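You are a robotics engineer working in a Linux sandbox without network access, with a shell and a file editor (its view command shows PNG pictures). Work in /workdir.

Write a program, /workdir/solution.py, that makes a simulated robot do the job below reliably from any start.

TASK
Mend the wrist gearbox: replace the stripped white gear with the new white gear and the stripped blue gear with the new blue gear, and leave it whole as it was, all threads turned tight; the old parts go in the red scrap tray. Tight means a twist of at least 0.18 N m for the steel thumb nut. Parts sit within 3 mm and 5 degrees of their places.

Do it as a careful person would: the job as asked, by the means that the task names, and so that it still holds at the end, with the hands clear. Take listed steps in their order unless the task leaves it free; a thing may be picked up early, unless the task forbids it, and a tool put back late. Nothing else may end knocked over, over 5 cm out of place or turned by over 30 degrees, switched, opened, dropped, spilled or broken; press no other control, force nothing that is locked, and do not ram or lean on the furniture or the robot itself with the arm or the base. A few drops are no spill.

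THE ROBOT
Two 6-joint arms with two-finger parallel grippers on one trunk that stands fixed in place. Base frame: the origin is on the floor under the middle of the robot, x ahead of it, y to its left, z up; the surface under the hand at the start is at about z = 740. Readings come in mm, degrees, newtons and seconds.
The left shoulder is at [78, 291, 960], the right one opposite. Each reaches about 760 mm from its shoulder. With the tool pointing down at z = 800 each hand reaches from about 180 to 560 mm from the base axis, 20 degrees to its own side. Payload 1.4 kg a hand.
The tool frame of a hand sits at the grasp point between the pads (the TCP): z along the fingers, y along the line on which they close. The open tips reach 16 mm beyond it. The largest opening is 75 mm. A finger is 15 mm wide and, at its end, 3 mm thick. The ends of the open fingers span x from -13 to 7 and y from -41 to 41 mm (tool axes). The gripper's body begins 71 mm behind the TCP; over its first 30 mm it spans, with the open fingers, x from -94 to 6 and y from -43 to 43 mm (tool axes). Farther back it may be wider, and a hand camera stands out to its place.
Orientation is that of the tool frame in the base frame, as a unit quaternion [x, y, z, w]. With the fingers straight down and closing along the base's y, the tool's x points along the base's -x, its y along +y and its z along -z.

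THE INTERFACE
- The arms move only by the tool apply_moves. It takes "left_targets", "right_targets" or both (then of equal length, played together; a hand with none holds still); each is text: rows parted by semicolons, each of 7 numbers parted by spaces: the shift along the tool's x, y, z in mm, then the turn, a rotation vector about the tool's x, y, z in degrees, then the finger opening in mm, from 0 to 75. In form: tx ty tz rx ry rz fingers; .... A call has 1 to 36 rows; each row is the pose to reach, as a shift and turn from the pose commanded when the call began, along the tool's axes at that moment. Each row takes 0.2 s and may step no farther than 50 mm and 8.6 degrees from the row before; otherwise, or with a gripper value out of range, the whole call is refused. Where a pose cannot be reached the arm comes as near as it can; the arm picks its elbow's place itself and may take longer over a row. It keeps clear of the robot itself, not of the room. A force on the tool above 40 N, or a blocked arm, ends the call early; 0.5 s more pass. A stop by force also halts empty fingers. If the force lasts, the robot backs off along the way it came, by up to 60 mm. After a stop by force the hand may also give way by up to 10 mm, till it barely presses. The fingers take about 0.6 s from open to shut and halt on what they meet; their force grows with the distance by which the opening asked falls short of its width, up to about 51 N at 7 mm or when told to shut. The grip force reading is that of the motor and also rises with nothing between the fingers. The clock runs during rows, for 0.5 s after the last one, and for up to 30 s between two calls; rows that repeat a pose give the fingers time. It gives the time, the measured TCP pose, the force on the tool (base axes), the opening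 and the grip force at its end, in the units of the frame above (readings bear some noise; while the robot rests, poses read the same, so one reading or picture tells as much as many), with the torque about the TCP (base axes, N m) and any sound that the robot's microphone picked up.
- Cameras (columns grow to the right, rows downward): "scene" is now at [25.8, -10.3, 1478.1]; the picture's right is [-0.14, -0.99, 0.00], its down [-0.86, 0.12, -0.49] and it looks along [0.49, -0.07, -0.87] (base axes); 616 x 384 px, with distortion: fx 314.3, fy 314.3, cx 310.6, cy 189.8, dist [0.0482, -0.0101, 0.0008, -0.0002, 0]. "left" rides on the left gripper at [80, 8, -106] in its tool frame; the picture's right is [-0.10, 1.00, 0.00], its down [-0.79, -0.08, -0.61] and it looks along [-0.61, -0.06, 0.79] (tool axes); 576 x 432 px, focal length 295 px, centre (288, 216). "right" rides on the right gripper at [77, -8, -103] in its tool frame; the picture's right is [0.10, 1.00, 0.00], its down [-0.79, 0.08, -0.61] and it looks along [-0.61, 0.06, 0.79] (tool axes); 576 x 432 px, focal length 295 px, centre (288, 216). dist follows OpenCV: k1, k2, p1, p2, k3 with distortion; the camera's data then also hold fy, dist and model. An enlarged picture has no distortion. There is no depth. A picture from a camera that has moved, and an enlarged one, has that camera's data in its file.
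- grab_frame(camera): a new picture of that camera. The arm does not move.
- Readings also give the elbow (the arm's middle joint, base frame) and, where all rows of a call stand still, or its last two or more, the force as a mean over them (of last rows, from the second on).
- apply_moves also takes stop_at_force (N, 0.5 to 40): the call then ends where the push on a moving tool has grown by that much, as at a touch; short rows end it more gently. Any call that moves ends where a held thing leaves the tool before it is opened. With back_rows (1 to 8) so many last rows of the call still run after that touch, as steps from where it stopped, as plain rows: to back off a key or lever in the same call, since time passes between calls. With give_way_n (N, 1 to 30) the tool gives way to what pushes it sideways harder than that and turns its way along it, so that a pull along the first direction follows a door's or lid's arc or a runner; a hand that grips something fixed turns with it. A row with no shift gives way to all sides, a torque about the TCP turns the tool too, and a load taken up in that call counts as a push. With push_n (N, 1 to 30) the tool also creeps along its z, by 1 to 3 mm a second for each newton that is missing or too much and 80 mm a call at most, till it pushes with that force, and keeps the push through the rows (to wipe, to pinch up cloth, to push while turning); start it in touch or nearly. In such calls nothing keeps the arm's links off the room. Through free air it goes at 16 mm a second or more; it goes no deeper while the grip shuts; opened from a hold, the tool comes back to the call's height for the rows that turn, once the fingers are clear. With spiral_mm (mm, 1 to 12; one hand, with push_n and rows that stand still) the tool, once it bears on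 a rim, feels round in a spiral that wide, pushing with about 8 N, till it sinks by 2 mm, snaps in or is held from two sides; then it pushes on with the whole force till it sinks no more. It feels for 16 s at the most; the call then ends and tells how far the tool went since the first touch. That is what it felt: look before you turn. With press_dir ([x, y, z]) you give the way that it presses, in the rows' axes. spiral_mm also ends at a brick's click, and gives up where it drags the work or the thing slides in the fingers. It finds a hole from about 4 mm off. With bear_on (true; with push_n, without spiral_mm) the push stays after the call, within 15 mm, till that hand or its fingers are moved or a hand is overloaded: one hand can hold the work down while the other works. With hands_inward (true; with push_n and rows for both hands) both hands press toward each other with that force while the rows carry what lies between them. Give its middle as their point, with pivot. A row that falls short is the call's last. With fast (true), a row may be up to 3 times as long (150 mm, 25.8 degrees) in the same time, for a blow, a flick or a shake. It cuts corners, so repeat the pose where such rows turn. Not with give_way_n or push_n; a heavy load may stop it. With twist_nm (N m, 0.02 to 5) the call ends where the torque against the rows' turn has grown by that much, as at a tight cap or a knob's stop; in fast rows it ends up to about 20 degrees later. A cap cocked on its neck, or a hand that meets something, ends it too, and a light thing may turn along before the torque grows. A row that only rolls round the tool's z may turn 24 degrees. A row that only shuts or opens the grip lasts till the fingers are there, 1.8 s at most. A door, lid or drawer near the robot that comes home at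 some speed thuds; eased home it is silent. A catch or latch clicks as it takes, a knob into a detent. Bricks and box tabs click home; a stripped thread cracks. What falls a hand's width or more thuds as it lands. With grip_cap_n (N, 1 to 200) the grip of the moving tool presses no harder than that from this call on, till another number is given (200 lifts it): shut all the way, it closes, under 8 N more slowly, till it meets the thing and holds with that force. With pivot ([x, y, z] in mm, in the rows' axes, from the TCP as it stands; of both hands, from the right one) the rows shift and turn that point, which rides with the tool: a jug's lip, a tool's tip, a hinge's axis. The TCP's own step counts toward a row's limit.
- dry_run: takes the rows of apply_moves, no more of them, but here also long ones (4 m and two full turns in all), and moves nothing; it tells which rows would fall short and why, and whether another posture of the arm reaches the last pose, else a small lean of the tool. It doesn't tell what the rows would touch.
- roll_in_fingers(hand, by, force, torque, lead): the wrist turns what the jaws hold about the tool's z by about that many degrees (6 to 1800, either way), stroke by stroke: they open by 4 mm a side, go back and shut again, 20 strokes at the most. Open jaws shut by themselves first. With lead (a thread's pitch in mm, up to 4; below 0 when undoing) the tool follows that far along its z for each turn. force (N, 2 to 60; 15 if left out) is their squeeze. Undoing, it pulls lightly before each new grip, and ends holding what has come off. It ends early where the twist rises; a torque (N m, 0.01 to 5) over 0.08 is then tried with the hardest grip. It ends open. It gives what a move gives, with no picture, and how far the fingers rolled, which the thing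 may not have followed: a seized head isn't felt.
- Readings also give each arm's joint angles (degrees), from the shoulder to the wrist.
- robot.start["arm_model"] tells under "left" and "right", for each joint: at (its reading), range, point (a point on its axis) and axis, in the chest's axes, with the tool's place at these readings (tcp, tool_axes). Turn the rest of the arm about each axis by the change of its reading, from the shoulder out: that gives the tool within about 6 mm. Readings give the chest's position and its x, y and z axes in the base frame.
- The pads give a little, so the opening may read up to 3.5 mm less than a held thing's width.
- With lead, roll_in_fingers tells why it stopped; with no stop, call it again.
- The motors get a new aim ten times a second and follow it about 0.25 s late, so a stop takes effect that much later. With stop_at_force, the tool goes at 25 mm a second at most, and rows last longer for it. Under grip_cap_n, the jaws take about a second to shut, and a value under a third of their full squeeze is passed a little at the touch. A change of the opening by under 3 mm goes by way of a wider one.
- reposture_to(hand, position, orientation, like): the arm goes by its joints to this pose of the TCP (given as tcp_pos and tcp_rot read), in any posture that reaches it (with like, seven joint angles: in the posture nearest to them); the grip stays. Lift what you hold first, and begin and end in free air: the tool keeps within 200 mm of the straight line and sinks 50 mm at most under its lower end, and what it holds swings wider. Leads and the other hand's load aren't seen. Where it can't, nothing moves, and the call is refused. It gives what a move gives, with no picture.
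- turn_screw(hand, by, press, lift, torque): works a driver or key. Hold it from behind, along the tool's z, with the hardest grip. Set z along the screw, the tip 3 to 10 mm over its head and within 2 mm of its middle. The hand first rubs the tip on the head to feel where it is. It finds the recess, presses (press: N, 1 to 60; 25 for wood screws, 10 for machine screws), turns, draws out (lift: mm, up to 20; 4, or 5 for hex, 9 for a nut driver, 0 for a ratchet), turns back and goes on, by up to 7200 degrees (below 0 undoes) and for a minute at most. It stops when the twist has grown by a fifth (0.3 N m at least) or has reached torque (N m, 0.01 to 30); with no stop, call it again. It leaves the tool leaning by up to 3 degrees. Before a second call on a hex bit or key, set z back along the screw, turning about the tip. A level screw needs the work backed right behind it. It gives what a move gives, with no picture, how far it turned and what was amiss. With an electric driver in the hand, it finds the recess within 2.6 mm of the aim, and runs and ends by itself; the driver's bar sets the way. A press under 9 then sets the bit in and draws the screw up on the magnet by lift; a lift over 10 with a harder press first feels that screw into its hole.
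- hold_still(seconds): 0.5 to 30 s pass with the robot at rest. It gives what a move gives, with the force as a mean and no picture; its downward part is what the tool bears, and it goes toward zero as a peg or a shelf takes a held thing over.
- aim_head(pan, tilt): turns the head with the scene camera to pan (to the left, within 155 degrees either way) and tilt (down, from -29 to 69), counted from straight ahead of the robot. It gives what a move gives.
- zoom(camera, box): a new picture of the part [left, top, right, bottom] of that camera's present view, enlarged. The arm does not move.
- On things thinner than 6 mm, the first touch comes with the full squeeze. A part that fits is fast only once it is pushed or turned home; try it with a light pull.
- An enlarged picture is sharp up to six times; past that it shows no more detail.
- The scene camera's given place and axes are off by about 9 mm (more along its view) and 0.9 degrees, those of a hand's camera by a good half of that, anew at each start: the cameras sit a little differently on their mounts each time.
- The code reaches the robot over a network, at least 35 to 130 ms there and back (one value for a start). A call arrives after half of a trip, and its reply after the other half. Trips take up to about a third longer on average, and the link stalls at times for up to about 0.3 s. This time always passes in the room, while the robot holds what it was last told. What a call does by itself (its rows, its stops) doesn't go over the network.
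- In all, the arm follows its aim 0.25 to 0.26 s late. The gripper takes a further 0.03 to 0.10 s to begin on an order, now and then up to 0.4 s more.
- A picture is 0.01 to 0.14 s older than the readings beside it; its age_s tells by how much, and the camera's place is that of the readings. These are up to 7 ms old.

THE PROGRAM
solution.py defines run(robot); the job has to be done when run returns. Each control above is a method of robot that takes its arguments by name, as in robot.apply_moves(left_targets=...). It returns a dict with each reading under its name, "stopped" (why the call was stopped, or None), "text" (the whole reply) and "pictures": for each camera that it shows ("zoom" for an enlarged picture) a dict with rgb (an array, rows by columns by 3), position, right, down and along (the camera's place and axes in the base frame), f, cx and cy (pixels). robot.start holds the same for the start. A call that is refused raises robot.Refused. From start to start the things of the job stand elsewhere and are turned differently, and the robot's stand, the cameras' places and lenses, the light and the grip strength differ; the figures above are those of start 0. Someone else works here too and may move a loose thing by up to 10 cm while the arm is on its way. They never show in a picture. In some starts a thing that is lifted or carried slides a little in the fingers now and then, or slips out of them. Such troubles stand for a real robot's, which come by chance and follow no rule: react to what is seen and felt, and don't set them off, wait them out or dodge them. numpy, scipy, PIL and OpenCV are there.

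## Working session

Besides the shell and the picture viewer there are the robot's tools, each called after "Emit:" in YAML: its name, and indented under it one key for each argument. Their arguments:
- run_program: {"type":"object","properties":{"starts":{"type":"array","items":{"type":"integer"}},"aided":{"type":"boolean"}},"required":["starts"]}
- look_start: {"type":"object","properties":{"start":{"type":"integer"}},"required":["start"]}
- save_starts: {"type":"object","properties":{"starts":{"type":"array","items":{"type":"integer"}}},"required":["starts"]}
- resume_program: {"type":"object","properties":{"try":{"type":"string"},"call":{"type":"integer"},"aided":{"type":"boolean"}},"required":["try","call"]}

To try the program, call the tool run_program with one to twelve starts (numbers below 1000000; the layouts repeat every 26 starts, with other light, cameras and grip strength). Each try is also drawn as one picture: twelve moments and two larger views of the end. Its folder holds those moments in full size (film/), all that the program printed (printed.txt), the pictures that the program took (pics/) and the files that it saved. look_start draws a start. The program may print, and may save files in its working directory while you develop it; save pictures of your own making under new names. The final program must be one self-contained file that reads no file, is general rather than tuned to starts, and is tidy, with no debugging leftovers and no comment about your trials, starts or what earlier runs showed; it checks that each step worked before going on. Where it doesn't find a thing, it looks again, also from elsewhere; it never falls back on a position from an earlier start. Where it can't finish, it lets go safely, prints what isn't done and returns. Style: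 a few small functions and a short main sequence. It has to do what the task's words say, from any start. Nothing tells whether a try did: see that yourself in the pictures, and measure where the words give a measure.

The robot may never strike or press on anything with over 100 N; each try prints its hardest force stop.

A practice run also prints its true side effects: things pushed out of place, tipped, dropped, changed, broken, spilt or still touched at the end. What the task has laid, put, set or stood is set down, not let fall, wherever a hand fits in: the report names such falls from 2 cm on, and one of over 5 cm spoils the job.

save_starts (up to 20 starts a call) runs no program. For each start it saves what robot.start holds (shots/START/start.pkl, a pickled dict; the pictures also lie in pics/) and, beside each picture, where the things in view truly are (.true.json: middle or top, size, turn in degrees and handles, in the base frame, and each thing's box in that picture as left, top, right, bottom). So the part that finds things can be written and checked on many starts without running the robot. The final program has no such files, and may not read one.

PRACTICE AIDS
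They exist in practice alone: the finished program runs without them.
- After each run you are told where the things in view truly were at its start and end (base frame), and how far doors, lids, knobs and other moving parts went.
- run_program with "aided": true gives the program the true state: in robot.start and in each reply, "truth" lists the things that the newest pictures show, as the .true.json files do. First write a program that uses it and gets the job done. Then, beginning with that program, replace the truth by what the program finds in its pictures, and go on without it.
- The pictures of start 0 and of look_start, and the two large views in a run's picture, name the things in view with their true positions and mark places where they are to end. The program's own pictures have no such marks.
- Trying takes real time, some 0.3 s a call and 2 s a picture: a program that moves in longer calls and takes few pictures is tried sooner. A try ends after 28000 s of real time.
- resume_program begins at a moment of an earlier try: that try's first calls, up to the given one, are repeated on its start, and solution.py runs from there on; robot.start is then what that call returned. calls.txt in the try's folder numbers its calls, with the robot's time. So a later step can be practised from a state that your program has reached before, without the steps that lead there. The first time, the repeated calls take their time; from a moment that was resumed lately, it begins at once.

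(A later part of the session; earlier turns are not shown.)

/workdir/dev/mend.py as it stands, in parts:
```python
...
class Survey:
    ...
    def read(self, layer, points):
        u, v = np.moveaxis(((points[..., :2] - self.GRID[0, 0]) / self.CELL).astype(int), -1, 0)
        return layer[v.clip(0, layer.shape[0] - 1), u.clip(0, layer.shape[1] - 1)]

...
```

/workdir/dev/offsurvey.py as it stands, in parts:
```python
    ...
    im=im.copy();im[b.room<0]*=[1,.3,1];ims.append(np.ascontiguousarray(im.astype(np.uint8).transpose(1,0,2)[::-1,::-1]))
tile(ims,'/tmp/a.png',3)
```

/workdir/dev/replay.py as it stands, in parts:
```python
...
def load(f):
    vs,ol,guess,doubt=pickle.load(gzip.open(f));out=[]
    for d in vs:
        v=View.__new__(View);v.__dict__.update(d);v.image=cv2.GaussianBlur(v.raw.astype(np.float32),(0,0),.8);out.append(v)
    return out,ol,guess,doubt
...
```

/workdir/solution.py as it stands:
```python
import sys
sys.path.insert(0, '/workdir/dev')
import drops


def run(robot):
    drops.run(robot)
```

```bash
cd /workdir && sed -n 860,1300p dev/mend.py; echo ------; cat dev/harness.py; echo -----; cat dev/drops.py
```

```text
                        if tool is not None and goal is not None:
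                            cost += min(self.stance(hand, part, goal, grasp)[0] + 4 * max(0, tilt - 30), 80)
                        plans.append((cost + pick, hand, tool))
        _, hand, tool = min(plans, key=first)
        if tool is None:
            raise Stuck(f'no hand can take the {part.name}')
        return hand, tool

    def way_out(self, part):
        """The sideways shift after which a part can be lifted past its neighbours."""
        column = np.vstack([apply(part.pose, part.top[::3, :3]) + height * UP for height in (8, 30, 60)])
        shifts = [apply(spin(angle), (length, 0, 0)) for length in (0, 8, 16, 24) for angle in range(0, 360, 30)]
        return max(shifts, key=lambda shift: min(7, *(other.distance(column + shift).min() for other in
                                                      self.known(but=part))) - 0.05 * norm(shift))

    def free_places(self, part):
        """Places on the bare table for a part, the handiest first."""
        box = self.box.pose
        handy = apply(box, (-110, 0, 0)) * [1, 0.5, 1]
        points = np.array([(x, y, TABLE) for x in range(310, 450, 15) for y in range(-360, 361, 20)])
        for point in points[np.argsort(norm(points - handy, axis=1))]:
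            place = nudge(box, point - box[:3, 3])
            rim = apply(place, part.top[::3, :3] * [1, 1, 0])
            if min(self.survey.read(self.room, rim).min(), *(t.distance(rim).min() for t in self.known(but=part))) > 30:
                yield place

    def goal(self, part, where):
        """The pose that a part is to have in the gearbox or in the tray; None for the table."""
        if where == 'gearbox':
            return self.box.pose @ part.seat @ pose(THREAD * (part in self.nuts) * UP)
        if where == 'tray':
            slots = [self.tray.pose @ pose((0, y, 4)) for y in (-30, 30)]
            inside = [other for other in self.known(but=part) if getattr(other, 'where', None) == 'tray']
            return max(slots, key=lambda slot: min([norm(slot[:3, 3] - other.pose[:3, 3]) for other in inside],
                                                   default=-abs(slot[1, 3])))
        return None


# ------------------------------------------------------------------ handling

def prepare(bench):
    """Find the things, and let each hand learn its errors in front of the gearbox."""
    bench.find(bench.box, bench.tray, bench.new_white, bench.new_blue)
    middle = apply(bench.box.pose, 60 * UP)
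    for hand in sorted(bench.hands, key=lambda hand: hand.side * middle[1]):
        bench.use(hand)
        radial, looks = heading(middle - hand.chain.points[0]), 0
        for yaw, back in ((radial / 2, 80), (radial + 35, 50), (radial - 35, 50), (radial, 110), (0, 50), (0, 90)):
            tools = [aim(apply(pose(middle, yaw * UP), (-back, 0, 85)), yaw, tilt) for tilt in (22, 30, 38, 46)]
            try:
                hand.travel(next(filter(hand.reaches, tools), tools[-1]), opening=50)
                if not looks:
                    hand.find_mount()
                bench.orient(hand, middle)
                looks += 1
            except Mishap as mishap:
                print(mishap)
            if looks == 3:
                break
        else:
            raise Stuck(f'the {hand.name} hand cannot find its bearings')


def take(hand, part):
    """Shut the fingers on a part and check that they have it."""
    hand.grip(0)
    if abs(hand.get('opening') - part.width) > 3:
        hand.grip(part.opening)
        raise Mishap(f'the fingers missed the {part.name}')


def draw_off(bench, hand, part):
    """Lift a part off its pin."""
    top = bench.box.pose[2, 3] + part.entry
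    for _ in range(4):
        if not hand.rise(top + 8 - part.pose[2, 3], step=5, stop_at_force=20):
            return
    raise Mishap(f'the {part.name} does not come off')


def pick(bench, part, where):
    """Take a part from where it is, with a hand that suits where it is to go."""
    if part.pose is None:
        bench.find(part)
    hand, tool = bench.plan_pick(part, bench.goal(part, where))
    bench.use(hand)
    grasp = inv(part.pose) @ tool
    if part.where == 'gearbox':
        hand.travel(nudge(tool, (TABLE + 135 - tool[2, 3]) * UP), opening=part.opening)
        bench.orient(hand, part.pose[:3, 3])
    else:
        hand.travel(nudge(tool, 45 * UP), opening=part.opening + 10)
        seen, score = bench.see(hand.camera, part, part.pose, [9, 9, 4, 1.5, 1.5, 3.6 if part.round else 2])
        if score < 0.45:
            part.pose = None
            raise Mishap(f'the {part.name} is not where it was')
        part.pose = pose(seen[:3, 3], heading((part.pose if part.round else seen)[:3, 0]) * UP)
        tool = part.pose @ grasp
        hand.move(nudge(tool, 30 * UP), opening=part.opening)
    source, part.pose = part.pose, part.pose if part.where == 'gearbox' else None
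    if hand.feel(tool) > 5:
        raise Mishap(f'the fingers do not get down to the {part.name}')
    take(hand, part)
    hand.part, hand.grasp, part.pose = part, inv(source) @ hand.pose(), source
    if part.where == 'gearbox':
        draw_off(bench, hand, part)
    else:
        hand.glide(nudge(hand.command, bench.way_out(part) + 2 * UP), step=8, stop_at_force=20)
    part.where = 'hand'
    return hand


def check_grasp(bench, hand):
    """See how the part sits in the fingers, where it may have slid or swung; whether it is made out."""
    part = hand.part
    for swing, doubt in [(0, 2)] + [(swing, 5) for swing in (0, 20, -20, 40, -40, 60, -60)]:
        guess = hand.pose() @ pose(12 * UP, (0, swing, 0)) @ pose(-12 * UP) @ inv(hand.grasp)
        seen, score = bench.see(hand.camera, part, guess, [doubt] * 5 + [3.6 if part.round else 1])
        if score > 0.42:
            swung = lean(inv(part.pose) @ seen) > 6
            hand.grasp, part.pose = inv(seen) @ hand.pose(), seen
            if swung:
                raise Mishap(f'the {part.name} has swung in the fingers')
            return True
    return False


def release(hand, where):
    part, hand.part = hand.part, None
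    part.where = where
    hand.grip(part.opening)
    hand.rise(45, step=15, rest=1)


def set_down(bench, hand, place, where):
    """Stand the held part at place, by touch, and check that it stands there."""
    part = hand.part
    hand.travel(nudge(place @ hand.grasp, 45 * UP))
    check_grasp(bench, hand)
    if hand.feel(place @ hand.grasp, beyond=15) > 18:
        raise Mishap(f'the {part.name} does not come to stand')
    release(hand, where)
    seen, score = bench.see(hand.camera, part, part.pose, [3, 3, 3, 1.5, 1.5, 3.6 if part.round else 2])
    part.pose = pose((*seen[:2, 3], place[2, 3]), heading(seen[:3, 0]) * UP) if score > 0.35 else None


def lay_aside(bench, hand):
    """Set the held part down on a free piece of table."""
    for rank, place in enumerate(bench.free_places(hand.part)):
        cost, tool = bench.stance(hand, hand.part, place, hand.grasp)
        if cost < 20 + rank / 2:
            return set_down(bench, hand, tool @ inv(hand.grasp), 'table')
    raise Stuck(f'there is no room to put the {hand.part.name} down')


def check_tray(bench, hand, tool):
    """See, from a little way back, that the tray is still there."""
    back = unit(tool[:3, 0] * [1, 1, 0])
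    hand.travel(nudge(tool, 50 * back + 75 * UP))
    seen, score = bench.see(hand.camera, bench.tray, bench.tray.pose, [10, 10, 4, 1.5, 1.5, 3])
    place = pose((*seen[:2, 3], TABLE), heading(seen[:3, 0]) * UP) if score > 0.4 else None
    bench.tray.pose = place
    if place is None:
        raise Mishap('the tray is not where it was')


def line_up(hand, target):
    """Bring the held part to 3 mm over a target, correcting the arm's lag on the way down."""
    heights = (9, 6, 4, 3, 3, 3, 3)
    for height, lower_next in zip(heights, heights[1:]):
        miss = gap(nudge(target, height * UP), hand.part.pose)
        if height == heights[-1] and norm(miss[:2]) < 0.5 and norm(miss[3:]) < 0.6:
            return
        way = gap(nudge(target, lower_next * UP) @ hand.grasp, hand.pose())
        hand.glide(nudge(hand.command, way[:3], way[3:]), rest=1)


def slide_on(bench, hand, seat):
    """Feel the held part down its pin: search at the pin's tip, turn where teeth meet."""
    part = hand.part
    entry = bench.box.pose[2, 3] + part.entry
    for attempt in range(10):
        hand.rise(seat[2, 3] - 4 - part.pose[2, 3], step=3, stop_at_force=8 + attempt)
        if part.pose[2, 3] < seat[2, 3] + 1.5:
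            return
        if part.pose[2, 3] > entry - 3 and attempt:
            if attempt > 3:
                break
            hand.glide(hand.command, rest=2, push_n=8, spiral_mm=4, press_dir=(-hand.pose()[2, :3]).tolist())
        elif part.pose[2, 3] < seat[2, 3] + 10 and part.round:
            hand.turn(seat[:3, 3], 3, stop_at_force=20)
    if part.pose[2, 3] > entry - 3:
        hand.rise(15, stop_at_force=20)
        raise Mishap(f'the {part.name} does not find its pin')


def install(bench, hand, tool):
    """Put the held part onto its pin in the gearbox, and check that it has gone home."""
    part = hand.part
    seat = tool @ inv(hand.grasp)
    over = nudge(seat, (bench.box.pose[2, 3] + part.entry - seat[2, 3]) * UP)
    aside = np.zeros(3) if part.round else -50 * bench.box.pose[:3, 0]
    hand.travel(nudge(over, aside + 18 * UP) @ hand.grasp)
    if not check_grasp(bench, hand):
        return lay_aside(bench, hand)
    bench.orient(hand, seat[:3, 3])
    if part.round:
        over = over @ spin(wrap(heading(part.pose[:3, 0]) - heading(over[:3, 0])))
    hand.move(nudge(over, 9 * UP) @ hand.grasp, step=15, rest=1)
    line_up(hand, over)
    slide_on(bench, hand, seat)
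    release(hand, 'gearbox')
    seen, score = bench.see(hand.camera, part, part.pose, [1.5, 1.5, 3, 0.7, 0.7, 3.6 if part.round else 0.7])
    height = seen[2, 3] - seat[2, 3]
    part.pose = nudge(bench.goal(part, 'gearbox'), height * UP if height > 2.5 else 0)
    if score < 0.35 or height > 2.5:
        raise Mishap(f'the {part.name} has not gone home')


def put(bench, hand, where):
    """Put the held part where it is to go or, if this hold does not suit that, down for a new one."""
    part = hand.part
    if where == 'tray' and bench.tray.pose is None:
        bench.find(bench.tray)
    tool = None if where == 'table' else bench.stance(hand, part, bench.goal(part, where), hand.grasp)[1]
    if tool is None or lean(tool) > 43:
        lay_aside(bench, hand)
    elif where == 'gearbox':
        install(bench, hand, tool)
    else:
        check_tray(bench, hand, tool)
        place = tool @ inv(hand.grasp)
        set_down(bench, hand, nudge(place, bench.goal(part, where)[:3, 3] - place[:3, 3]), where)


def bring(bench, part, where):
    """Move a part to the 'table', the 'tray' or the 'gearbox', trying again after mishaps."""
    for _ in range(8):
        try:
            hand = next((hand for hand in bench.hands if hand.part is part), None) or pick(bench, part, where)
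            put(bench, hand, where)
            if part.where == where and part.pose is not None:
                return
        except Mishap as mishap:
            print(mishap)
    raise Stuck(f'the {part.name} cannot be brought to the {where}')


# ------------------------------------------------------------------ nuts

class Wrench:
    """A hand at a nut on its stud, turning it in strokes about the stud."""
    STEP = 12

    def __init__(self, bench, nut):
        self.bench, self.nut = bench, nut
        _, self.hand, self.tilt, self.yaws = min(self.plans(), key=first)
        if len(self.yaws) < 4:
            raise Stuck(f'no hand can turn the {nut.name}')
        self.sweep = self.STEP * (len(self.yaws) - 1)

    def plans(self):
        """For each hand and tilt: a cost, and the run of headings that it can sweep."""
        for hand in self.bench.hands:
            radial = heading(self.nut.pose[:3, 3] - hand.chain.points[0])
            for tilt in (22, 28, 34):
                usable = [yaw for yaw in radial + self.STEP * np.arange(-5, 6) if hand.reaches(self.tool(yaw, tilt))
                          and self.bench.awkwardness(hand, self.nut, self.nut.pose, self.tool(yaw, tilt)) < np.inf]
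                run = max(np.split(usable, np.flatnonzero(np.diff(usable) > 1.5 * self.STEP) + 1), key=len)
                strain = max((hand.strain(self.tool(yaw, tilt)) for yaw in run), default=0)
                yield tilt + 3 * hand.parked - 4 * len(run) + strain / 2, hand, tilt, run

    def tool(self, yaw, tilt):
        return aim(apply(self.nut.pose, 6.5 * UP), yaw, tilt)

    def approach(self, way):
        """Put the open fingers round the nut, ready for a stroke: way is 1 to undo, -1 to do up."""
        start = self.tool(self.yaws[::way][0], self.tilt)
        self.bench.use(self.hand)
        self.hand.travel(nudge(self.tool(np.median(self.yaws), self.tilt), 30 * UP), opening=self.nut.opening)
        self.bench.orient(self.hand, self.nut.pose[:3, 3])
        self.hand.move(nudge(start, 15 * UP))
        if self.hand.feel(start) > 4:
            raise Mishap(f'the fingers do not get down to the {self.nut.name}')
        take(self.hand, self.nut)
        self.hand.grip(self.nut.opening)
        self.hand.resync()

    def stroke(self, way, fineness=1):
        """The commands of one stroke, with the nut followed along its thread."""
        seat, commands = self.bench.box.pose @ self.nut.seat, []
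        yaws = np.linspace(*self.yaws[::way][[0, -1]], fineness * (len(self.yaws) - 1) + 1)
        for yaw in yaws:
            commands.append(self.hand.solve(self.tool(yaw, self.tilt))[0])
            height = self.nut.pose[2, 3] - seat[2, 3] + way * self.sweep / len(yaws) / 360
            self.nut.pose = nudge(seat, np.clip(height, 0, THREAD) * UP)
        return commands

    def spin(self, way, turns):
        """Quick strokes for about so many turns; the fingers end open at the start of a stroke."""
        for _ in range(int(turns * 360 / self.sweep)):
            commands = self.stroke(way)
            ahead, back = [self.hand.command, *commands[1:], commands[-1]], [*commands[::-2], commands[0]]
            if self.hand.play(ahead + back, [0] * len(ahead) + [self.nut.opening] * len(back), fast=True):
                raise Mishap(f'the hand was stopped at the {self.nut.name}')

    def go_back(self, way):
        self.hand.grip(self.nut.opening)
        self.hand.resync()
        self.hand.move(self.tool(self.yaws[::way][0], self.tilt), step=10)

    def pull_off(self):
        """Try the nut with a light pull; if it comes, the hand keeps it."""
        take(self.hand, self.nut)
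        start = self.hand.pose()
        self.hand.rise(9, step=3, stop_at_force=10)
        if gap(self.hand.pose(), start)[2] < 4 or self.hand.get('opening') < self.nut.width - 5:
            return False
        self.hand.part, self.hand.grasp, self.nut.where = self.nut, inv(self.nut.pose) @ start, 'hand'
        return True

    def tighten(self):
        """One slow stroke that ends at a twist; whether the nut then bears the full twist."""
        take(self.hand, self.nut)
        commands = self.stroke(-1, fineness=2)[1:]
        if not self.hand.play(commands, [0] * len(commands), twist_nm=0.22):
            return False
        for _ in range(5):
            self.hand.turn(self.nut.pose[:3, 3], -4)
            if self.hand.get('moment')[2] > TIGHT:
                return True
        return False


def unscrew(bench, nut):
    """Undo a nut till it comes off in the hand."""
    for _ in range(3):
        try:
            wrench = Wrench(bench, nut)
            wrench.approach(1)
            wrench.spin(1, THREAD + 0.6 - (nut.pose - bench.box.pose @ nut.seat)[2, 3])
            for _ in range(5):
                if wrench.pull_off():
                    return
                wrench.go_back(1)
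                wrench.spin(1, 0.7)
        except Mishap as mishap:
            print(mishap)
    raise Stuck(f'the {nut.name} does not come off')


def screw_on(bench, nut):
    """Run a nut down its stud and tighten it."""
    for _ in range(3):
        try:
            wrench = Wrench(bench, nut)
            wrench.approach(-1)
            wrench.spin(-1, (nut.pose - bench.box.pose @ nut.seat)[2, 3] - 0.1)
            for _ in range(10):
                if wrench.tighten():
                    wrench.hand.grip(nut.opening)
                    wrench.hand.rise(45)
                    nut.pose = bench.box.pose @ nut.seat
                    return
                wrench.go_back(-1)
        except Mishap as mishap:
            print(mishap)
    raise Stuck(f'the {nut.name} does not get tight')


# ------------------------------------------------------------------ the job

def steps(bench):
    """The job in the leaflet's order: what each step does, its function and its arguments."""
    yield 'find the things', prepare
    for nut in bench.nuts:
        yield f'unscrew the {nut.name}', unscrew, nut
        yield f'lay the {nut.name} aside', bring, nut, 'table'
    for part in (bench.bar, bench.brass):
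        yield f'take the {part.name} off', bring, part, 'table'
    for part in (bench.old_blue, bench.old_white):
        yield f'scrap the {part.name}', bring, part, 'tray'
    for part in (bench.new_white, bench.new_blue, bench.brass, bench.bar):
        yield f'fit the {part.name}', bring, part, 'gearbox'
    for nut in bench.nuts:
        yield f'put the {nut.name} on', bring, nut, 'gearbox'
        yield f'tighten the {nut.name}', screw_on, nut


def withdraw(bench):
    """Put down whatever is held and take the hands clear."""
    for hand in sorted(bench.hands, key=lambda hand: hand.parked):
        try:
            if hand.part:
                lay_aside(bench, hand)
            hand.park()
        except (Mishap, Stuck, bench.robot.Refused) as trouble:
            print(trouble)


def run(robot):
    bench = Bench(robot)
    to_do = list(steps(bench))
    try:
        while to_do:
            _, step, *arguments = to_do[0]
            step(bench, *arguments)
            to_do.pop(0)
        print('The gearbox is mended.')
    except (Mishap, Stuck, robot.Refused) as trouble:
        print(f'Stopped: {trouble}. Not done: ' + '; '.join(step[0] for step in to_do) + '.')
    withdraw(bench)
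------
"""Development wrapper: logs, overlays, checkpoints."""
import gzip,sys,os,json,pickle,time,traceback
sys.path.insert(0,'/workdir/dev')
import numpy as np, cv2
import mend
from mend import *
np.set_printoptions(precision=1,suppress=True,linewidth=220)
LOG=open('log.txt','a')
class G: rng=None; drop=None; robot=None; n=0; clock=0; truth=None; bench=None; shots=0; gy=None
def log(*a): print('%4d %5.0f'%(G.n,G.clock),*a,file=LOG,flush=True)
class Proxy:
    def __getattr__(s,name):
        if name.startswith('__'): raise AttributeError(name)
        f=getattr(G.robot,name)
        if name in('start','Refused'): return f
        def call(**k):
            dropped=inject(name,k)
            try: r=f(**k)
            except G.robot.Refused as e:
                log('REFUSED',name,str(e)[:200]);raise
            G.n+=1;G.clock=r.get('clock',G.clock)
            if r.get('truth'): G.truth=r['truth']
            if name in('apply_moves','reposture_to'):
                h=k.get('hand') or ('left' if 'left_targets' in k else 'right')
                rows=k.get(h+'_targets','').split(';')
                extra=[l for l in r['text'].split('\n') if not l.startswith(('left_','right_','left joints','right joints','clock','chest','head pan'))]
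                extra=' '.join(extra).replace('Moved.','').replace(': the force on the tool changed by as much as was asked; the commanded pose now lies on the row\'s line, as far along as the tool got','')
                log('  .',h[0],name[:3],len(rows),' '.join('%.0f'%float(v) for v in rows[-1].split()),{a:b for a,b in k.items() if a in('stop_at_force','twist_nm','push_n','fast','grip_cap_n')} or '','=>',np.array(r[h+'_tcp_pos']),'o',r[h+'_opening'],'F',np.array(r[h+'_ft_force']).round(),'Mz',r[h+'_moment'][2],'e%.0f'%r[h+'_joint angles'][3],extra[:260])
            if dropped:
                G.robot.hold_still(seconds=1);G.n+=2;r=G.robot.apply_moves(**{h+'_targets':'0 0 0 0 0 0 0'})
            return r
        return call
def inject(name,k):
    """Practice only: let the held part go somewhere on its way."""
    if name!='apply_moves' or G.drop is None: return
    h=next((h for h in G.bench.hands if h.part and h.name+'_targets' in k),None)
    if h is None or 'push_n' in k: return
    rows=[r.split() for r in k[h.name+'_targets'].split(';')];last=np.zeros(3)
    if float(rows[0][6])>0: return
    for i,r in enumerate(rows):
        p=np.array(r[:3],float);G.drop-=norm(p-last);last=p
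        if G.drop<0:
            for q in rows[i:]: q[6]='%.1f'%(h.part.width+10)
            k[h.name+'_targets']=';'.join(' '.join(q) for q in rows[:i+2]);G.drop=None
            G.lost=h.part;log('DROP',h.part.name,'about',apply(h.command@pose(p)@inv(h.grasp),(0,0,0)));return True
def true_of(thing,place):
    if not G.truth: return ''
    name=thing.name.replace('new ','').replace('left ','steel ').replace('right ','steel ')
    ts=[np.array(t['centre']) for t in G.truth if t['name']==name and 'centre' in t]
    if G.gy is None:
        for t in G.truth:
            if t['name']=='bearing bar': G.gy=round(t['centre'][1]/50)*50
    if not ts or G.bench.box.pose is None or G.gy is None: return ''
    top=max([thing.height]+[r.high for r in thing.rods])
    est=apply(inv(G.bench.box.pose)@place,top/2*UP)+(490,G.gy,740)
    t=min(ts,key=lambda t:norm(t-est))
    return 'est-true %s'%(est-t)
def overlay(view,outline,T,tag):
    im=view.image.clip(0,255).astype(np.uint8)[...,::-1].copy()
    seen,uv,n=view.trace(moved(T,outline))
    for p in uv: cv2.circle(im,(int(round(p[0]*16)),int(round(p[1]*16))),6,(0,255,0),-1,cv2.LINE_AA,4)
    cv2.putText(im,tag,(4,14),0,.45,(0,255,255),1)
    os.makedirs('ov',exist_ok=True);cv2.imwrite('ov/%04d.jpg'%G.n,im)
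_vi=View.__init__
def vi(v,p,*a): _vi(v,p,*a);v.raw=p['rgb']
View.__init__=vi
_fit=mend.fit
def fit_(views,outline,guess,doubt):
    r=_fit(views,outline,guess,doubt);G.last=(r,twist(inv(guess)@r[0]))
    overlay(views[-1],outline,r[0],'        %.2f'%(r[1]))
    vs=[dict(v.__dict__,image=None) for v in views];pickle.dump((vs,outline,guess,doubt),gzip.open('ov/%04d.pkl.gz'%G.n,'wb',1));return r
mend.fit=fit_
_see=Bench.see
def see(b,camera,thing,guess,doubt):
    T,s=_see(b,camera,thing,guess,doubt)
    log('see',camera.name,thing.name,'%.2f'%s,T[:3,3],'lean',gap(T,pose(turn=heading(T[:3,0])*UP))[3:5],'d',gap(T,guess),true_of(thing,T));return T,s
Bench.see=see
_cor=Hand.correct
def cor(h,*a):
    before=h.pose()
    try: _cor(h,*a)
    finally: log('orient',h.name,'%.2f'%G.last[0][1],'d',gap(h.pose(),before),'off',gap(h.pose(),h.read_pose()))
Hand.correct=cor
_fm=Hand.find_mount
def fm(h):
    try: _fm(h)
    finally: log('mount',h.name,'%.2f'%G.last[0][1],h.mount[:3,3])
Hand.find_mount=fm
def traced(owner,name):
    f=getattr(owner,name)
    def g(*a,**k):
        log('>',name,*[getattr(x,'name',x) for x in a if isinstance(x,(str,Thing,Hand,int,float))])
        r=f(*a,**k)
        for h in G.bench.hands:
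            if h.part and h.part.pose is not None and name in('line_up','slide_on','draw_off','pull_off'):
                log('<',name,h.part.name,'to seat',twist(inv(G.bench.box.pose@h.part.seat)@h.part.pose))
        return r
    setattr(owner,name,g)
for o,ns in((mend,'pick put install line_up slide_on set_down lay_aside draw_off release check_tray'),(Wrench,'approach spin pull_off tighten'),(Bench,'find')):
    for n in ns.split():
        if hasattr(o,n): traced(o,n)
def say(*a): log('PRINT',*a);print(G.n,*a)
mend.print=say
def run(robot):
    G.robot=robot;cfg=json.load(open('/workdir/dev/cfg.json'));t0=time.time()
    if cfg.get('resume'):
        bench,i,G.n,G.gy=pickle.load(open('/workdir/'+cfg['resume'],'rb'))
    else: bench,i=Bench(Proxy()),0
    G.bench=bench
    todo=list(steps(bench))
    try:
        for k in range(i,min(len(todo),cfg.get('until',99))):
            name,fn,*a=todo[k]
            keep=bench.survey
            pickle.dump((bench,k,G.n,G.gy),open('ck%02d.pkl'%k,'wb'))
            log('==== STEP',k,name,'real %.0f'%(time.time()-t0));fn(bench,*a)
        else: say('done')
    except (Mishap,Stuck,robot.Refused) as e: say('STOPPED in step',k,name,repr(e))
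    except Exception: say('CRASH in step',k,traceback.format_exc()[-900:]);return
    if cfg.get('until',99)==99: withdraw(bench)
    log('end real %.0f'%(time.time()-t0))
-----
import harness
from harness import *
def run(robot):
    G.robot=robot;bench=G.bench=Bench(Proxy());rng=np.random.default_rng(int(abs(robot.start['left_tcp_pos'][1])*10))
    prepare(bench);os.makedirs('drops',exist_ok=True)
    for k,(part,where) in enumerate([(bench.nuts[0],'table'),(bench.nuts[1],'table'),(bench.bar,'table'),(bench.brass,'table'),(bench.old_blue,'tray'),(bench.old_white,'tray'),(bench.new_white,'gearbox'),(bench.new_blue,'gearbox')]):
        try:
            if part in bench.nuts: unscrew(bench,part)
            G.drop=rng.uniform(25,200) if where!='gearbox' else rng.uniform(60,330)
            hand=next((h for h in bench.hands if h.part is part),None) or pick(bench,part,where)
            put(bench,hand,where);say('not dropped',part.name);continue
        except Mishap as e:
            if 'slipped' not in str(e): say(e);continue
        except Stuck as e: say(e);break
        finally: G.drop=None
        at=(hand if hand.get('opening')<3 else [h for h in bench.hands if not h.parked][0]).pose()[:3,3] if 'hand' in dir() else None
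        at=[h for h in bench.hands if not h.parked][0].pose()[:3,3]
        for _ in range(3):
            try: cam,S=next(bench.vantages());break
            except Mishap: pass
        z=cam.zoom(at*[1,1,0]+(TABLE+30)*UP,150);tr=G.truth
        name=part.name.replace('new ','').replace('left ','steel ').replace('right ','steel ')
        say(part.name,'tool',at.round(),[(t['centre'],t['tilt']) for t in tr if t['name']==name and 'centre' in t])
        pickle.dump((bench,k,at,S,z,tr,G.gy),open('drops/%d.pkl'%k,'wb'))
```

```bash
cd /workdir && cp solution.py dev/wrapper_drops.py && sed 's/drops/harness/' solution.py > dev/wrapper.py && cp dev/mend.py solution.py && cp dev/mend.py dev/mend_v2.py && python3 -c "import ast;ast.parse(open('solution.py').read())"
```

```text
(no output)
```

Emit:
run_program:
  starts: [43,54,59,61]

```text
start 43: the program ran to its end; ended at 831 s after 463 calls; force stops 0; side effects: none; picture: runs/024_start43/film.png
truly, at the start (base frame, mm): white gear middle [410.0, -33.0, 759.0], turned 103.0 degrees; blue gear middle [592.0, -33.0, 755.0], turned -165.0 degrees; brass gear middle [490.0, -132.0, 809.0], turned -90.0 degrees; bearing bar middle [490.0, -100.0, 824.0], turned -90.0 degrees; steel thumb nut middle [490.0, -12.0, 835.0], turned -90.0 degrees; steel thumb nut middle [490.0, -188.0, 835.0], turned -90.0 degrees; stripped white gear middle [490.0, -69.0, 800.0], turned -90.0 degrees; stripped blue gear middle [490.0, -100.0, 804.0], turned -90.0 degrees; red scrap tray top [490.0, -390.0, 744.0], turned -90.0 degrees; red scrap tray middle [490.0, -390.0, 754.0], turned -90.0 degrees
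truly, at the end (base frame, mm): white gear middle [490.0, -69.0, 800.0], turned 92.0 degrees; blue gear middle [490.0, -100.0, 804.0], turned -164.0 degrees; brass gear middle [490.0, -132.0, 809.0], turned -86.0 degrees; bearing bar middle [490.0, -101.0, 824.0], turned -90.0 degrees; steel thumb nut middle [490.0, -12.0, 835.0], turned 32.0 degrees; steel thumb nut middle [490.0, -188.0, 835.0], turned 51.0 degrees; stripped white gear middle [490.0, -421.0, 763.0], turned -121.0 degrees; stripped blue gear middle [488.0, -361.0, 759.0], turned -111.0 degrees; red scrap tray top [490.0, -390.0, 744.0], turned -90.0 degrees; red scrap tray middle [490.0, -390.0, 754.0], turned -90.0 degrees
The gearbox is mended.

start 54: the program ran to its end; ended at 872 s after 482 calls; force stops 0; side effects: none; picture: runs/024_start54/film.png
truly, at the start (base frame, mm): white gear middle [370.0, -44.0, 759.0], turned -78.0 degrees; blue gear middle [467.0, 181.0, 755.0], turned 163.0 degrees; brass gear middle [490.0, -82.0, 809.0], turned -90.0 degrees; bearing bar middle [490.0, -50.0, 824.0], turned -90.0 degrees; steel thumb nut middle [490.0, 38.0, 835.0], turned -90.0 degrees; steel thumb nut middle [490.0, -138.0, 835.0], turned -90.0 degrees; stripped white gear middle [490.0, -19.0, 800.0], turned -90.0 degrees; stripped blue gear middle [490.0, -50.0, 804.0], turned -90.0 degrees; red scrap tray top [490.0, -340.0, 744.0], turned -90.0 degrees; red scrap tray middle [490.0, -340.0, 754.0], turned -90.0 degrees
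truly, at the end (base frame, mm): white gear middle [490.0, -18.0, 800.0], turned -88.0 degrees; blue gear middle [490.0, -50.0, 804.0], turned 172.0 degrees; brass gear middle [490.0, -82.0, 809.0], turned -88.0 degrees; bearing bar middle [490.0, -51.0, 824.0], turned -90.0 degrees; steel thumb nut middle [490.0, 38.0, 835.0], turned 44.0 degrees; steel thumb nut middle [490.0, -138.0, 835.0], turned 63.0 degrees; stripped white gear middle [490.0, -370.0, 763.0], turned -119.0 degrees; stripped blue gear middle [489.0, -310.0, 759.0], turned -108.0 degrees; red scrap tray top [490.0, -340.0, 744.0], turned -90.0 degrees; red scrap tray middle [490.0, -340.0, 754.0], turned -90.0 degrees
The gearbox is mended.

start 59: the program ran to its end; ended at 868 s after 468 calls; force stops 0; side effects: none; picture: runs/024_start59/film.png
truly, at the start (base frame, mm): white gear middle [461.0, 103.0, 759.0], turned 62.0 degrees; blue gear middle [462.0, 319.0, 755.0], turned 37.0 degrees; brass gear middle [490.0, -132.0, 809.0], turned -90.0 degrees; bearing bar middle [490.0, -100.0, 824.0], turned -90.0 degrees; steel thumb nut middle [490.0, -12.0, 835.0], turned -90.0 degrees; steel thumb nut middle [490.0, -188.0, 835.0], turned -90.0 degrees; stripped white gear middle [490.0, -69.0, 800.0], turned -90.0 degrees; stripped blue gear middle [490.0, -100.0, 804.0], turned -90.0 degrees; red scrap tray top [490.0, -390.0, 744.0], turned -90.0 degrees; red scrap tray middle [490.0, -390.0, 754.0], turned -90.0 degrees
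truly, at the end (base frame, mm): white gear middle [490.0, -68.0, 800.0], turned 41.0 degrees; blue gear middle [490.0, -100.0, 804.0], turned 1.0 degrees; brass gear middle [490.0, -131.0, 809.0], turned -91.0 degrees; bearing bar middle [490.0, -101.0, 824.0], turned -90.0 degrees; steel thumb nut middle [490.0, -12.0, 835.0], turned 39.0 degrees; steel thumb nut middle [490.0, -188.0, 835.0], turned 56.0 degrees; stripped white gear middle [489.0, -420.0, 763.0], turned -123.0 degrees; stripped blue gear middle [489.0, -360.0, 759.0], turned -111.0 degrees; red scrap tray top [490.0, -390.0, 744.0], turned -90.0 degrees; red scrap tray middle [490.0, -390.0, 754.0], turned -90.0 degrees
The gearbox is mended.

start 61: the program ran to its end; ended at 854 s after 470 calls; force stops 0; side effects: none; picture: runs/024_start61/film.png
truly, at the start (base frame, mm): white gear middle [573.0, 217.0, 759.0], turned 49.0 degrees; blue gear middle [593.0, 315.0, 755.0], turned -47.0 degrees; brass gear middle [490.0, 18.0, 809.0], turned -90.0 degrees; bearing bar middle [490.0, 50.0, 824.0], turned -90.0 degrees; steel thumb nut middle [490.0, 138.0, 835.0], turned -90.0 degrees; steel thumb nut middle [490.0, -38.0, 835.0], turned -90.0 degrees; stripped white gear middle [490.0, 82.0, 800.0], turned -90.0 degrees; stripped blue gear middle [490.0, 50.0, 804.0], turned -90.0 degrees; red scrap tray top [490.0, -240.0, 744.0], turned -90.0 degrees; red scrap tray middle [490.0, -240.0, 754.0], turned -90.0 degrees
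truly, at the end (base frame, mm): white gear middle [490.0, 82.0, 800.0], turned 52.0 degrees; blue gear middle [490.0, 50.0, 804.0], turned -48.0 degrees; brass gear middle [490.0, 19.0, 809.0], turned -84.0 degrees; bearing bar middle [490.0, 50.0, 824.0], turned -90.0 degrees; steel thumb nut middle [490.0, 138.0, 835.0], turned 54.0 degrees; steel thumb nut middle [490.0, -38.0, 835.0], turned 34.0 degrees; stripped white gear middle [493.0, -269.0, 763.0], turned -100.0 degrees; stripped blue gear middle [490.0, -210.0, 759.0], turned -103.0 degrees; red scrap tray top [490.0, -240.0, 744.0], turned -90.0 degrees; red scrap tray middle [490.0, -240.0, 754.0], turned -90.0 degrees
The gearbox is mended.
```

View /workdir/runs/024_start43/film.png

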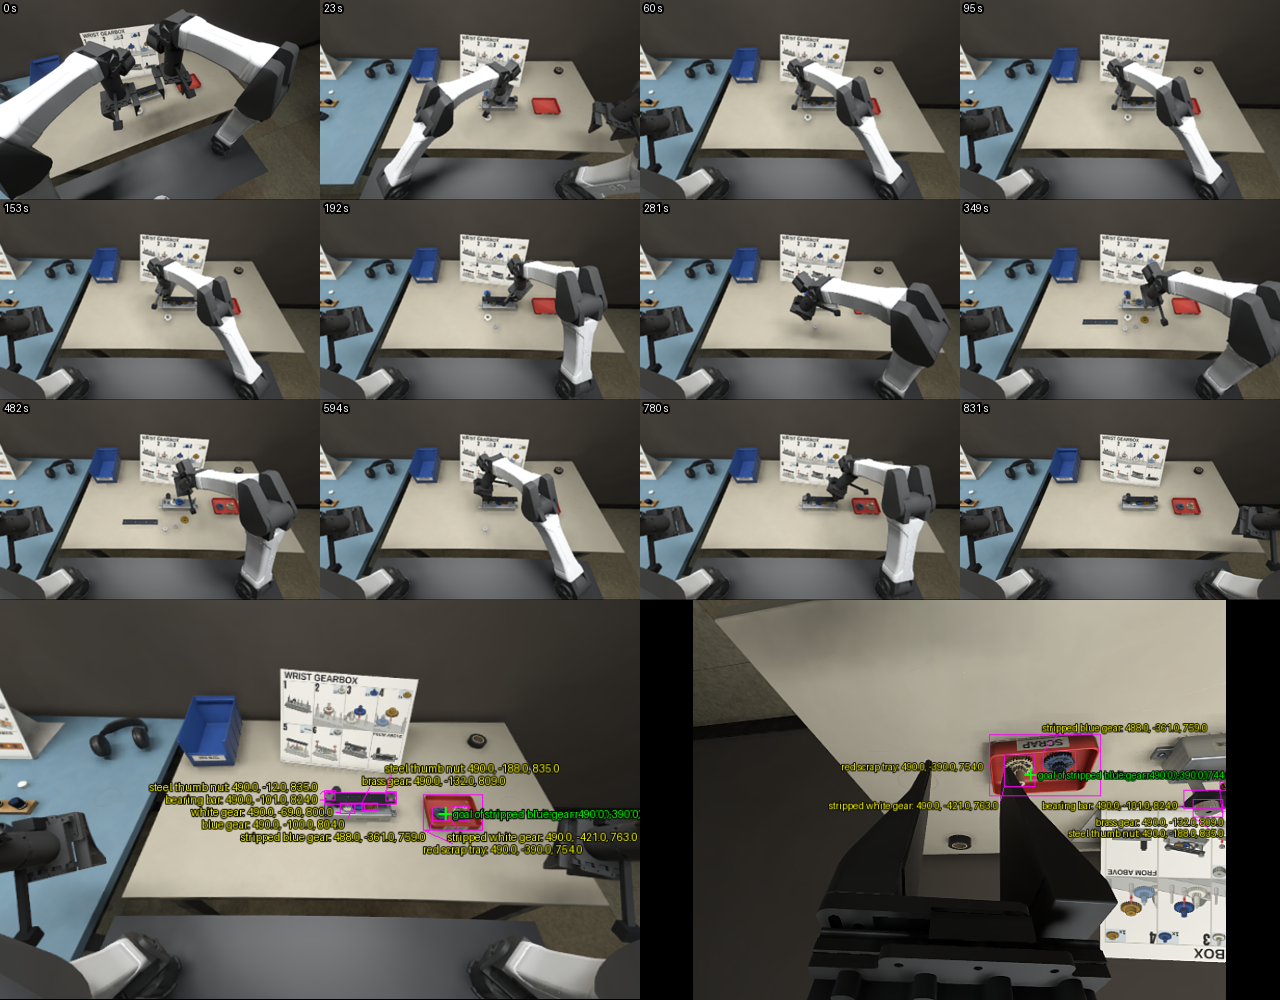

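```bash
cd /workdir && ls runs/024_start43 runs/024_start43/film | head -40; cat runs/024_start*/printed.txt; ls runs/023_start*/drops; cat runs/023_start*/printed.txt | cut -c1-220
```

```text
runs/024_start43:
calls.txt
film
film.png
pics
printed.txt
solution.py

runs/024_start43/film:
00_0s.png
01_23s.png
02_60s.png
03_95s.png
04_153s.png
05_192s.png
06_281s.png
07_349s.png
08_482s.png
09_594s.png
10_780s.png
11_831s.png
The gearbox is mended.
The gearbox is mended.
The gearbox is mended.
The gearbox is mended.
runs/023_start10/drops:
0.pkl
1.pkl
2.pkl
3.pkl
4.pkl
5.pkl
6.pkl

runs/023_start11/drops:
0.pkl
1.pkl
2.pkl
3.pkl
4.pkl
5.pkl

runs/023_start18/drops:
0.pkl
1.pkl
2.pkl
3.pkl
7.pkl

runs/023_start8/drops:
0.pkl
1.pkl
2.pkl
3.pkl
4.pkl
5.pkl
7.pkl
80 left thumb nut tool [429.  17. 905.] [([114.0, -16.0, 147.0], 0), ([490.0, -138.0, 835.0], 0)]
120 right thumb nut tool [415. -69. 905.] [([114.0, -16.0, 147.0], 0), ([438.0, -91.0, 747.0], 0)]
140 bearing bar tool [369. -24. 904.] [([411.0, -38.0, 744.0], 0)]
157 brass gear tool [484. -80. 906.] [([490.0, -82.0, 809.0], 0)]
175 stripped blue gear tool [ 453. -191.  902.] [([432.0, -123.0, 754.0], 129)]
195 stripped white gear tool [ 456. -159.  904.] [([411.0, -82.0, 771.0], 11)]
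215 new white gear tool [569. 246. 881.] [([578.0, 237.0, 759.0], 0)]
223 the fingers missed the new blue gear
79 left thumb nut tool [475. 162. 905.] [([409.0, 255.0, 747.0], 180), ([490.0, -38.0, 835.0], 0)]
119 right thumb nut tool [392.  19. 906.] [([409.0, 255.0, 747.0], 180), ([380.0, 39.0, 747.0], 180)]
137 bearing bar tool [364. -24. 905.] [([424.0, -2.0, 744.0], 0)]
155 brass gear tool [477.  33. 862.] [([490.0, 18.0, 809.0], 0)]
173 stripped blue gear tool [447. -89. 905.] [([397.0, -7.0, 754.0], 125)]
192 stripped white gear tool [460.  21. 902.] [([562.0, 1.0, 755.0], 119)]
196 the new white gear is not where it was
203 the fingers do not get down to the new blue gear
82 left thumb nut tool [491. -46. 905.] [([416.0, -68.0, 747.0], 0), ([490.0, -238.0, 835.0], 0)]
121 right thumb nut tool [ 489. -220.  905.] [([416.0, -68.0, 747.0], 0), ([490.0, -238.0, 841.0], 0)]
139 bearing bar tool [381. -65. 901.] [([380.0, -85.0, 744.0], 0)]
157 brass gear tool [ 436. -116.  907.] [([287.0, -101.0, 750.0], 180)]
165 the fingers missed the stripped blue gear
174 the fingers missed the stripped white gear
183 the fingers missed the new white gear
203 new blue gear tool [544. 157. 904.] [([581.0, 187.0, 755.0], 0)]
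79 left thumb nut tool [481.   4. 904.] [([488.0, -14.0, 843.0], 25), ([490.0, -188.0, 835.0], 0)]
119 right thumb nut tool [ 452. -129.  904.] [([488.0, -14.0, 843.0], 25), ([436.0, -174.0, 747.0], 180)]
138 bearing bar tool [397.  53. 904.] [([432.0, -1.0, 744.0], 0)]
155 brass gear tool [ 485. -122.  862.] [([490.0, -131.0, 809.0], 0)]
172 stripped blue gear tool [481. -85. 907.] [([411.0, -134.0, 754.0], 125)]
190 stripped white gear tool [ 456. -200.  909.] [([151.0, -254.0, 19.0], 0)]
194 the new white gear is not where it was
214 new blue gear tool [434. 133. 905.] [([457.0, 159.0, 754.0], 130)]
```

```bash
cd /workdir && cp dev/wrapper.py solution.py && cat > dev/dropdata.py <<'EOF'
import sys,os,glob,pickle
sys.path.insert(0,'/workdir/dev');os.chdir('/tmp')
import harness
from harness import *
os.chdir('/workdir')
ORDER=lambda b:[b.nuts[0],b.nuts[1],b.bar,b.brass,b.old_blue,b.old_white,b.new_white,b.new_blue]
def samples():
    for f in sorted(glob.glob('/workdir/runs/023_start*/drops/*.pkl')):
        bench,k,at,S,z,tr,gy=pickle.load(open(f,'rb'))
        yield f.split('/')[3][9:]+'_%d'%k,bench,ORDER(bench)[k],at,S,z,tr,gy
EOF
cat > /tmp/v.py <<'EOF'
import sys;sys.path.insert(0,'/workdir/dev')
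from dropdata import *
ims=[]
for n,b,p,at,S,z,tr,gy in samples():
    im=z.raw[...,::-1].copy();cv2.putText(im,n+' '+p.name,(4,20),0,.7,(0,255,255),2);ims.append(cv2.resize(im,None,fx=.55,fy=.55,interpolation=cv2.INTER_AREA))
ims+= [ims[0]*0]*(-len(ims)%5)
cv2.imwrite('/tmp/a.png',np.vstack([np.hstack(ims[i:i+5]) for i in range(0,len(ims),5)]))
print(z.raw.shape,S.views[0].raw.shape);print(b.hands[0].chain.limits,b.hands[0].chain.rest);print([t for t in tr if 'gear' in t['name']][0])
EOF
python3 /tmp/v.py
```

```text
(385, 616, 3) (385, 616, 3)
[[-148.  173.]
 [ -88.  118.]
 [   2.  175.]
 [ -88.   88.]
 [   2.  178.]
 [-118.  118.]] [46.7 23.1 72.  84.8 90.2 46.6]
{'name': 'white gear', 'centre': [352.0, -94.0, 759.0], 'size': [48.0, 48.0, 38.0], 'yaw': 135.0, 'tilt': 0, 'foot_top_z': [740.0, 778.0]}
```

View /tmp/a.png

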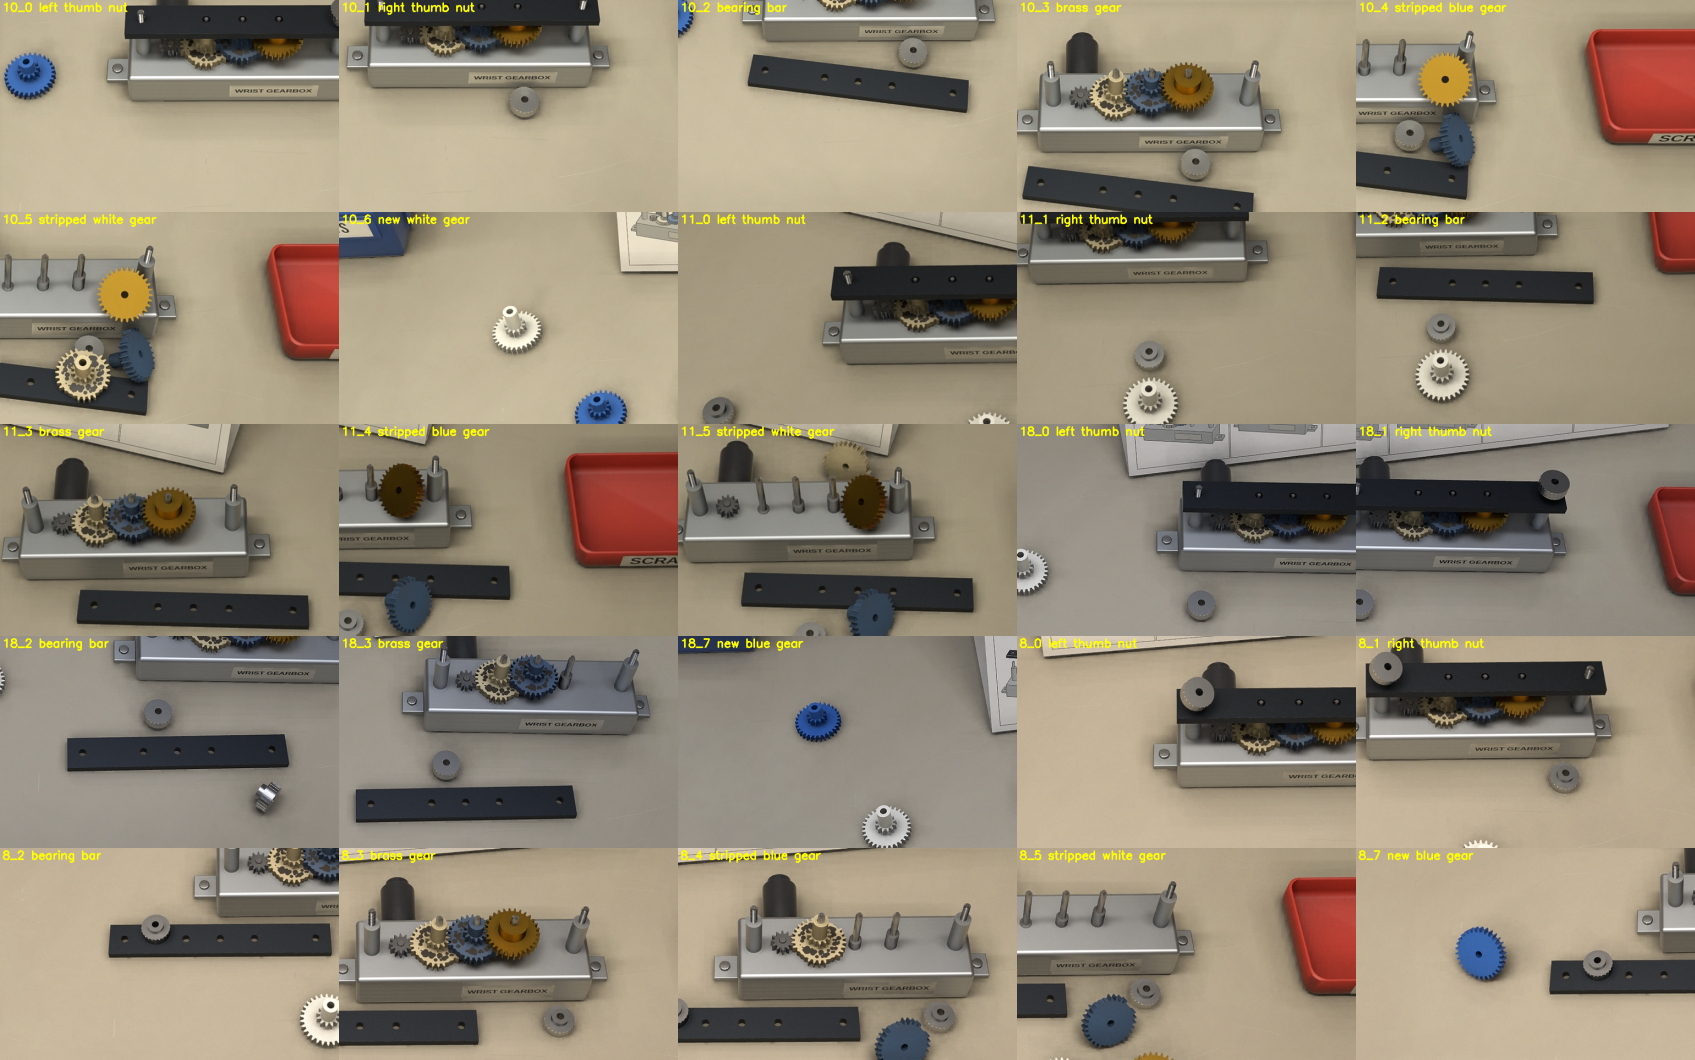

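```bash
cd /workdir && grep -n -B12 -A22 "slipped" runs/022_start19/log.txt | cut -c1-330 | head -70; cat dev/ed.py; cat dev/replay.py
```

```text
150- 148   324 see right bearing bar 0.74 [ 308.  -120.   743.3] lean [-0.   0.5] d [ 0.6 -0.3  0.   0.1  0.  -0. ] est-true [-3.2 -0.   3.3]
151- 148   324 ==== STEP 6 take the brass gear off real 469
152- 148   324 > pick brass gear table
153- 149   327   . r app 4 -39 -0 -92 0 0 -0 43  => [ 306.8 -138.3  902.6] o 43.4 F [-2. -2. -1.] Mz 0.02 e121 
154- 150   328   . r rep 1   => [ 307.3 -137.9  903.1] o 43.4 F [-1. -1. -0.] Mz 0.0 e121 
155- 151   329   . r app 5 -51 -179 20 12 -0 29 36  => [485.4 -82.4 907.1] o 35.6 F [4. 2. 1.] Mz 0.05 e73 
156- 152   330   . r app 2 12 -0 28 -0 0 0 36  => [486.1 -82.9 878.9] o 35.6 F [-0.  0.  0.] Mz 0.0 e77 
157- 155   331 orient right 0.61 d [-0.5  1.6  0.4 -0.1 -0.   0.3] off [ 0.6 15.6 -1.8 -1.6  0.9  0.5]
158- 156   335   . r app 13 21 -2 46 0 -0 0 36 {'stop_at_force': 8} => [487.5 -83.7 828.3] o 35.6 F [3. 2. 0.] Mz 0.04 e83 
159- 157   336   . r app 1 -0 -0 0 0 -0 -0 0  => [487.2 -84.5 827.7] o 23.0 F [1. 1. 1.] Mz 0.01 e84 
160- 157   336 > draw_off right brass gear
161- 158   338   . r app 8 -15 0 -34 -0 -0 0 0 {'stop_at_force': 20} => [487.8 -84.3 862.1] o 0.0 F [-0. -1. -2.] Mz 0.0 e79 
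162: 158   338 PRINT the brass gear slipped out of the fingers
163- 158   338 > pick brass gear table
164- 158   338 > find brass gear
165- 159   339   . r app 2 -18 0 -41 -0 -0 0 0  => [488.  -84.4 865.6] o 0.0 F [1. 1. 1.] Mz 0.02 e79 stopped in row 2 (right hand): the held thing left the tool; the commanded pose is now the measured one
166- 159   339 PRINT the right arm was stopped: stopped in row 2 (right hand): the held thing left the tool; the commanded pose is now the measured one
167- 159   339 > pick brass gear table
168- 159   339 > find brass gear
169- 160   340   . r app 2 -17 -0 -38 0 -0 0 0  => [488.6 -84.  904.5] o 0.0 F [-2. -1. -2.] Mz 0.0 e72 
170- 161   340   . r rep 1   => [488.4 -84.  904.1] o 0.0 F [2. 1. 1.] Mz 0.0 e72 
171- 162   344   . r app 17 419 1 -232 30 0 68 0  => [ 236.5 -488.9  947.8] o 0.0 F [-1.  2. -1.] Mz 0.0 e124 
172- 167   345 see scene brass gear 0.44 [529.2 -70.2 745.4] lean [-0.1  0.4] d [ 1.2  1.8  5.4 -0.1  0.4  3.8] est-true [ 38.3  -5.5 -53.6]
173- 167   345 PRINT STOPPED in step 6 take the brass gear off Stuck('no hand can take the brass gear')
174- 167   345 end real 496
class Ed:
    def __init__(s,f): s.f=f;s.s=open(f).read()
    def __call__(s,a,b,n=1):
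        assert s.s.count(a)==n,(s.s.count(a),a)
        s.s=s.s.replace(a,b)
    def between(s,a,b,new):
        assert s.s.count(a)==1,(s.s.count(a),a)
        i=s.s.index(a);j=s.s.index(b,i+1);s.s=s.s[:i]+new+s.s[j:]
    def save(s): open(s.f,'w').write(s.s)
import sys;sys.path.insert(0,'/workdir/dev')
import gzip,pickle,numpy as np,cv2,mend
from mend import *
np.set_printoptions(precision=1,suppress=True,linewidth=200)
def load(f):
    vs,ol,guess,doubt=pickle.load(gzip.open(f));out=[]
    for d in vs:
        v=View.__new__(View);v.__dict__.update(d);v.image=cv2.GaussianBlur(v.raw.astype(np.float32),(0,0),.8);out.append(v)
    return out,ol,guess,doubt
def draw(v,pts,im=None,col=(0,255,0)):
    im=np.ascontiguousarray(v.raw).copy() if im is None else im
    for p in v.project(pts):
        if abs(p).max()<5000: cv2.circle(im,(int(round(p[0]*16)),int(round(p[1]*16))),6,col,-1,cv2.LINE_AA,4)
    return im
def ck(f):
    import os;c=os.getcwd();os.chdir('/tmp');import harness;os.chdir(c);mend.fit=harness._fit;Bench.see=harness._see
    return pickle.load(open(f,'rb'))[0]
```

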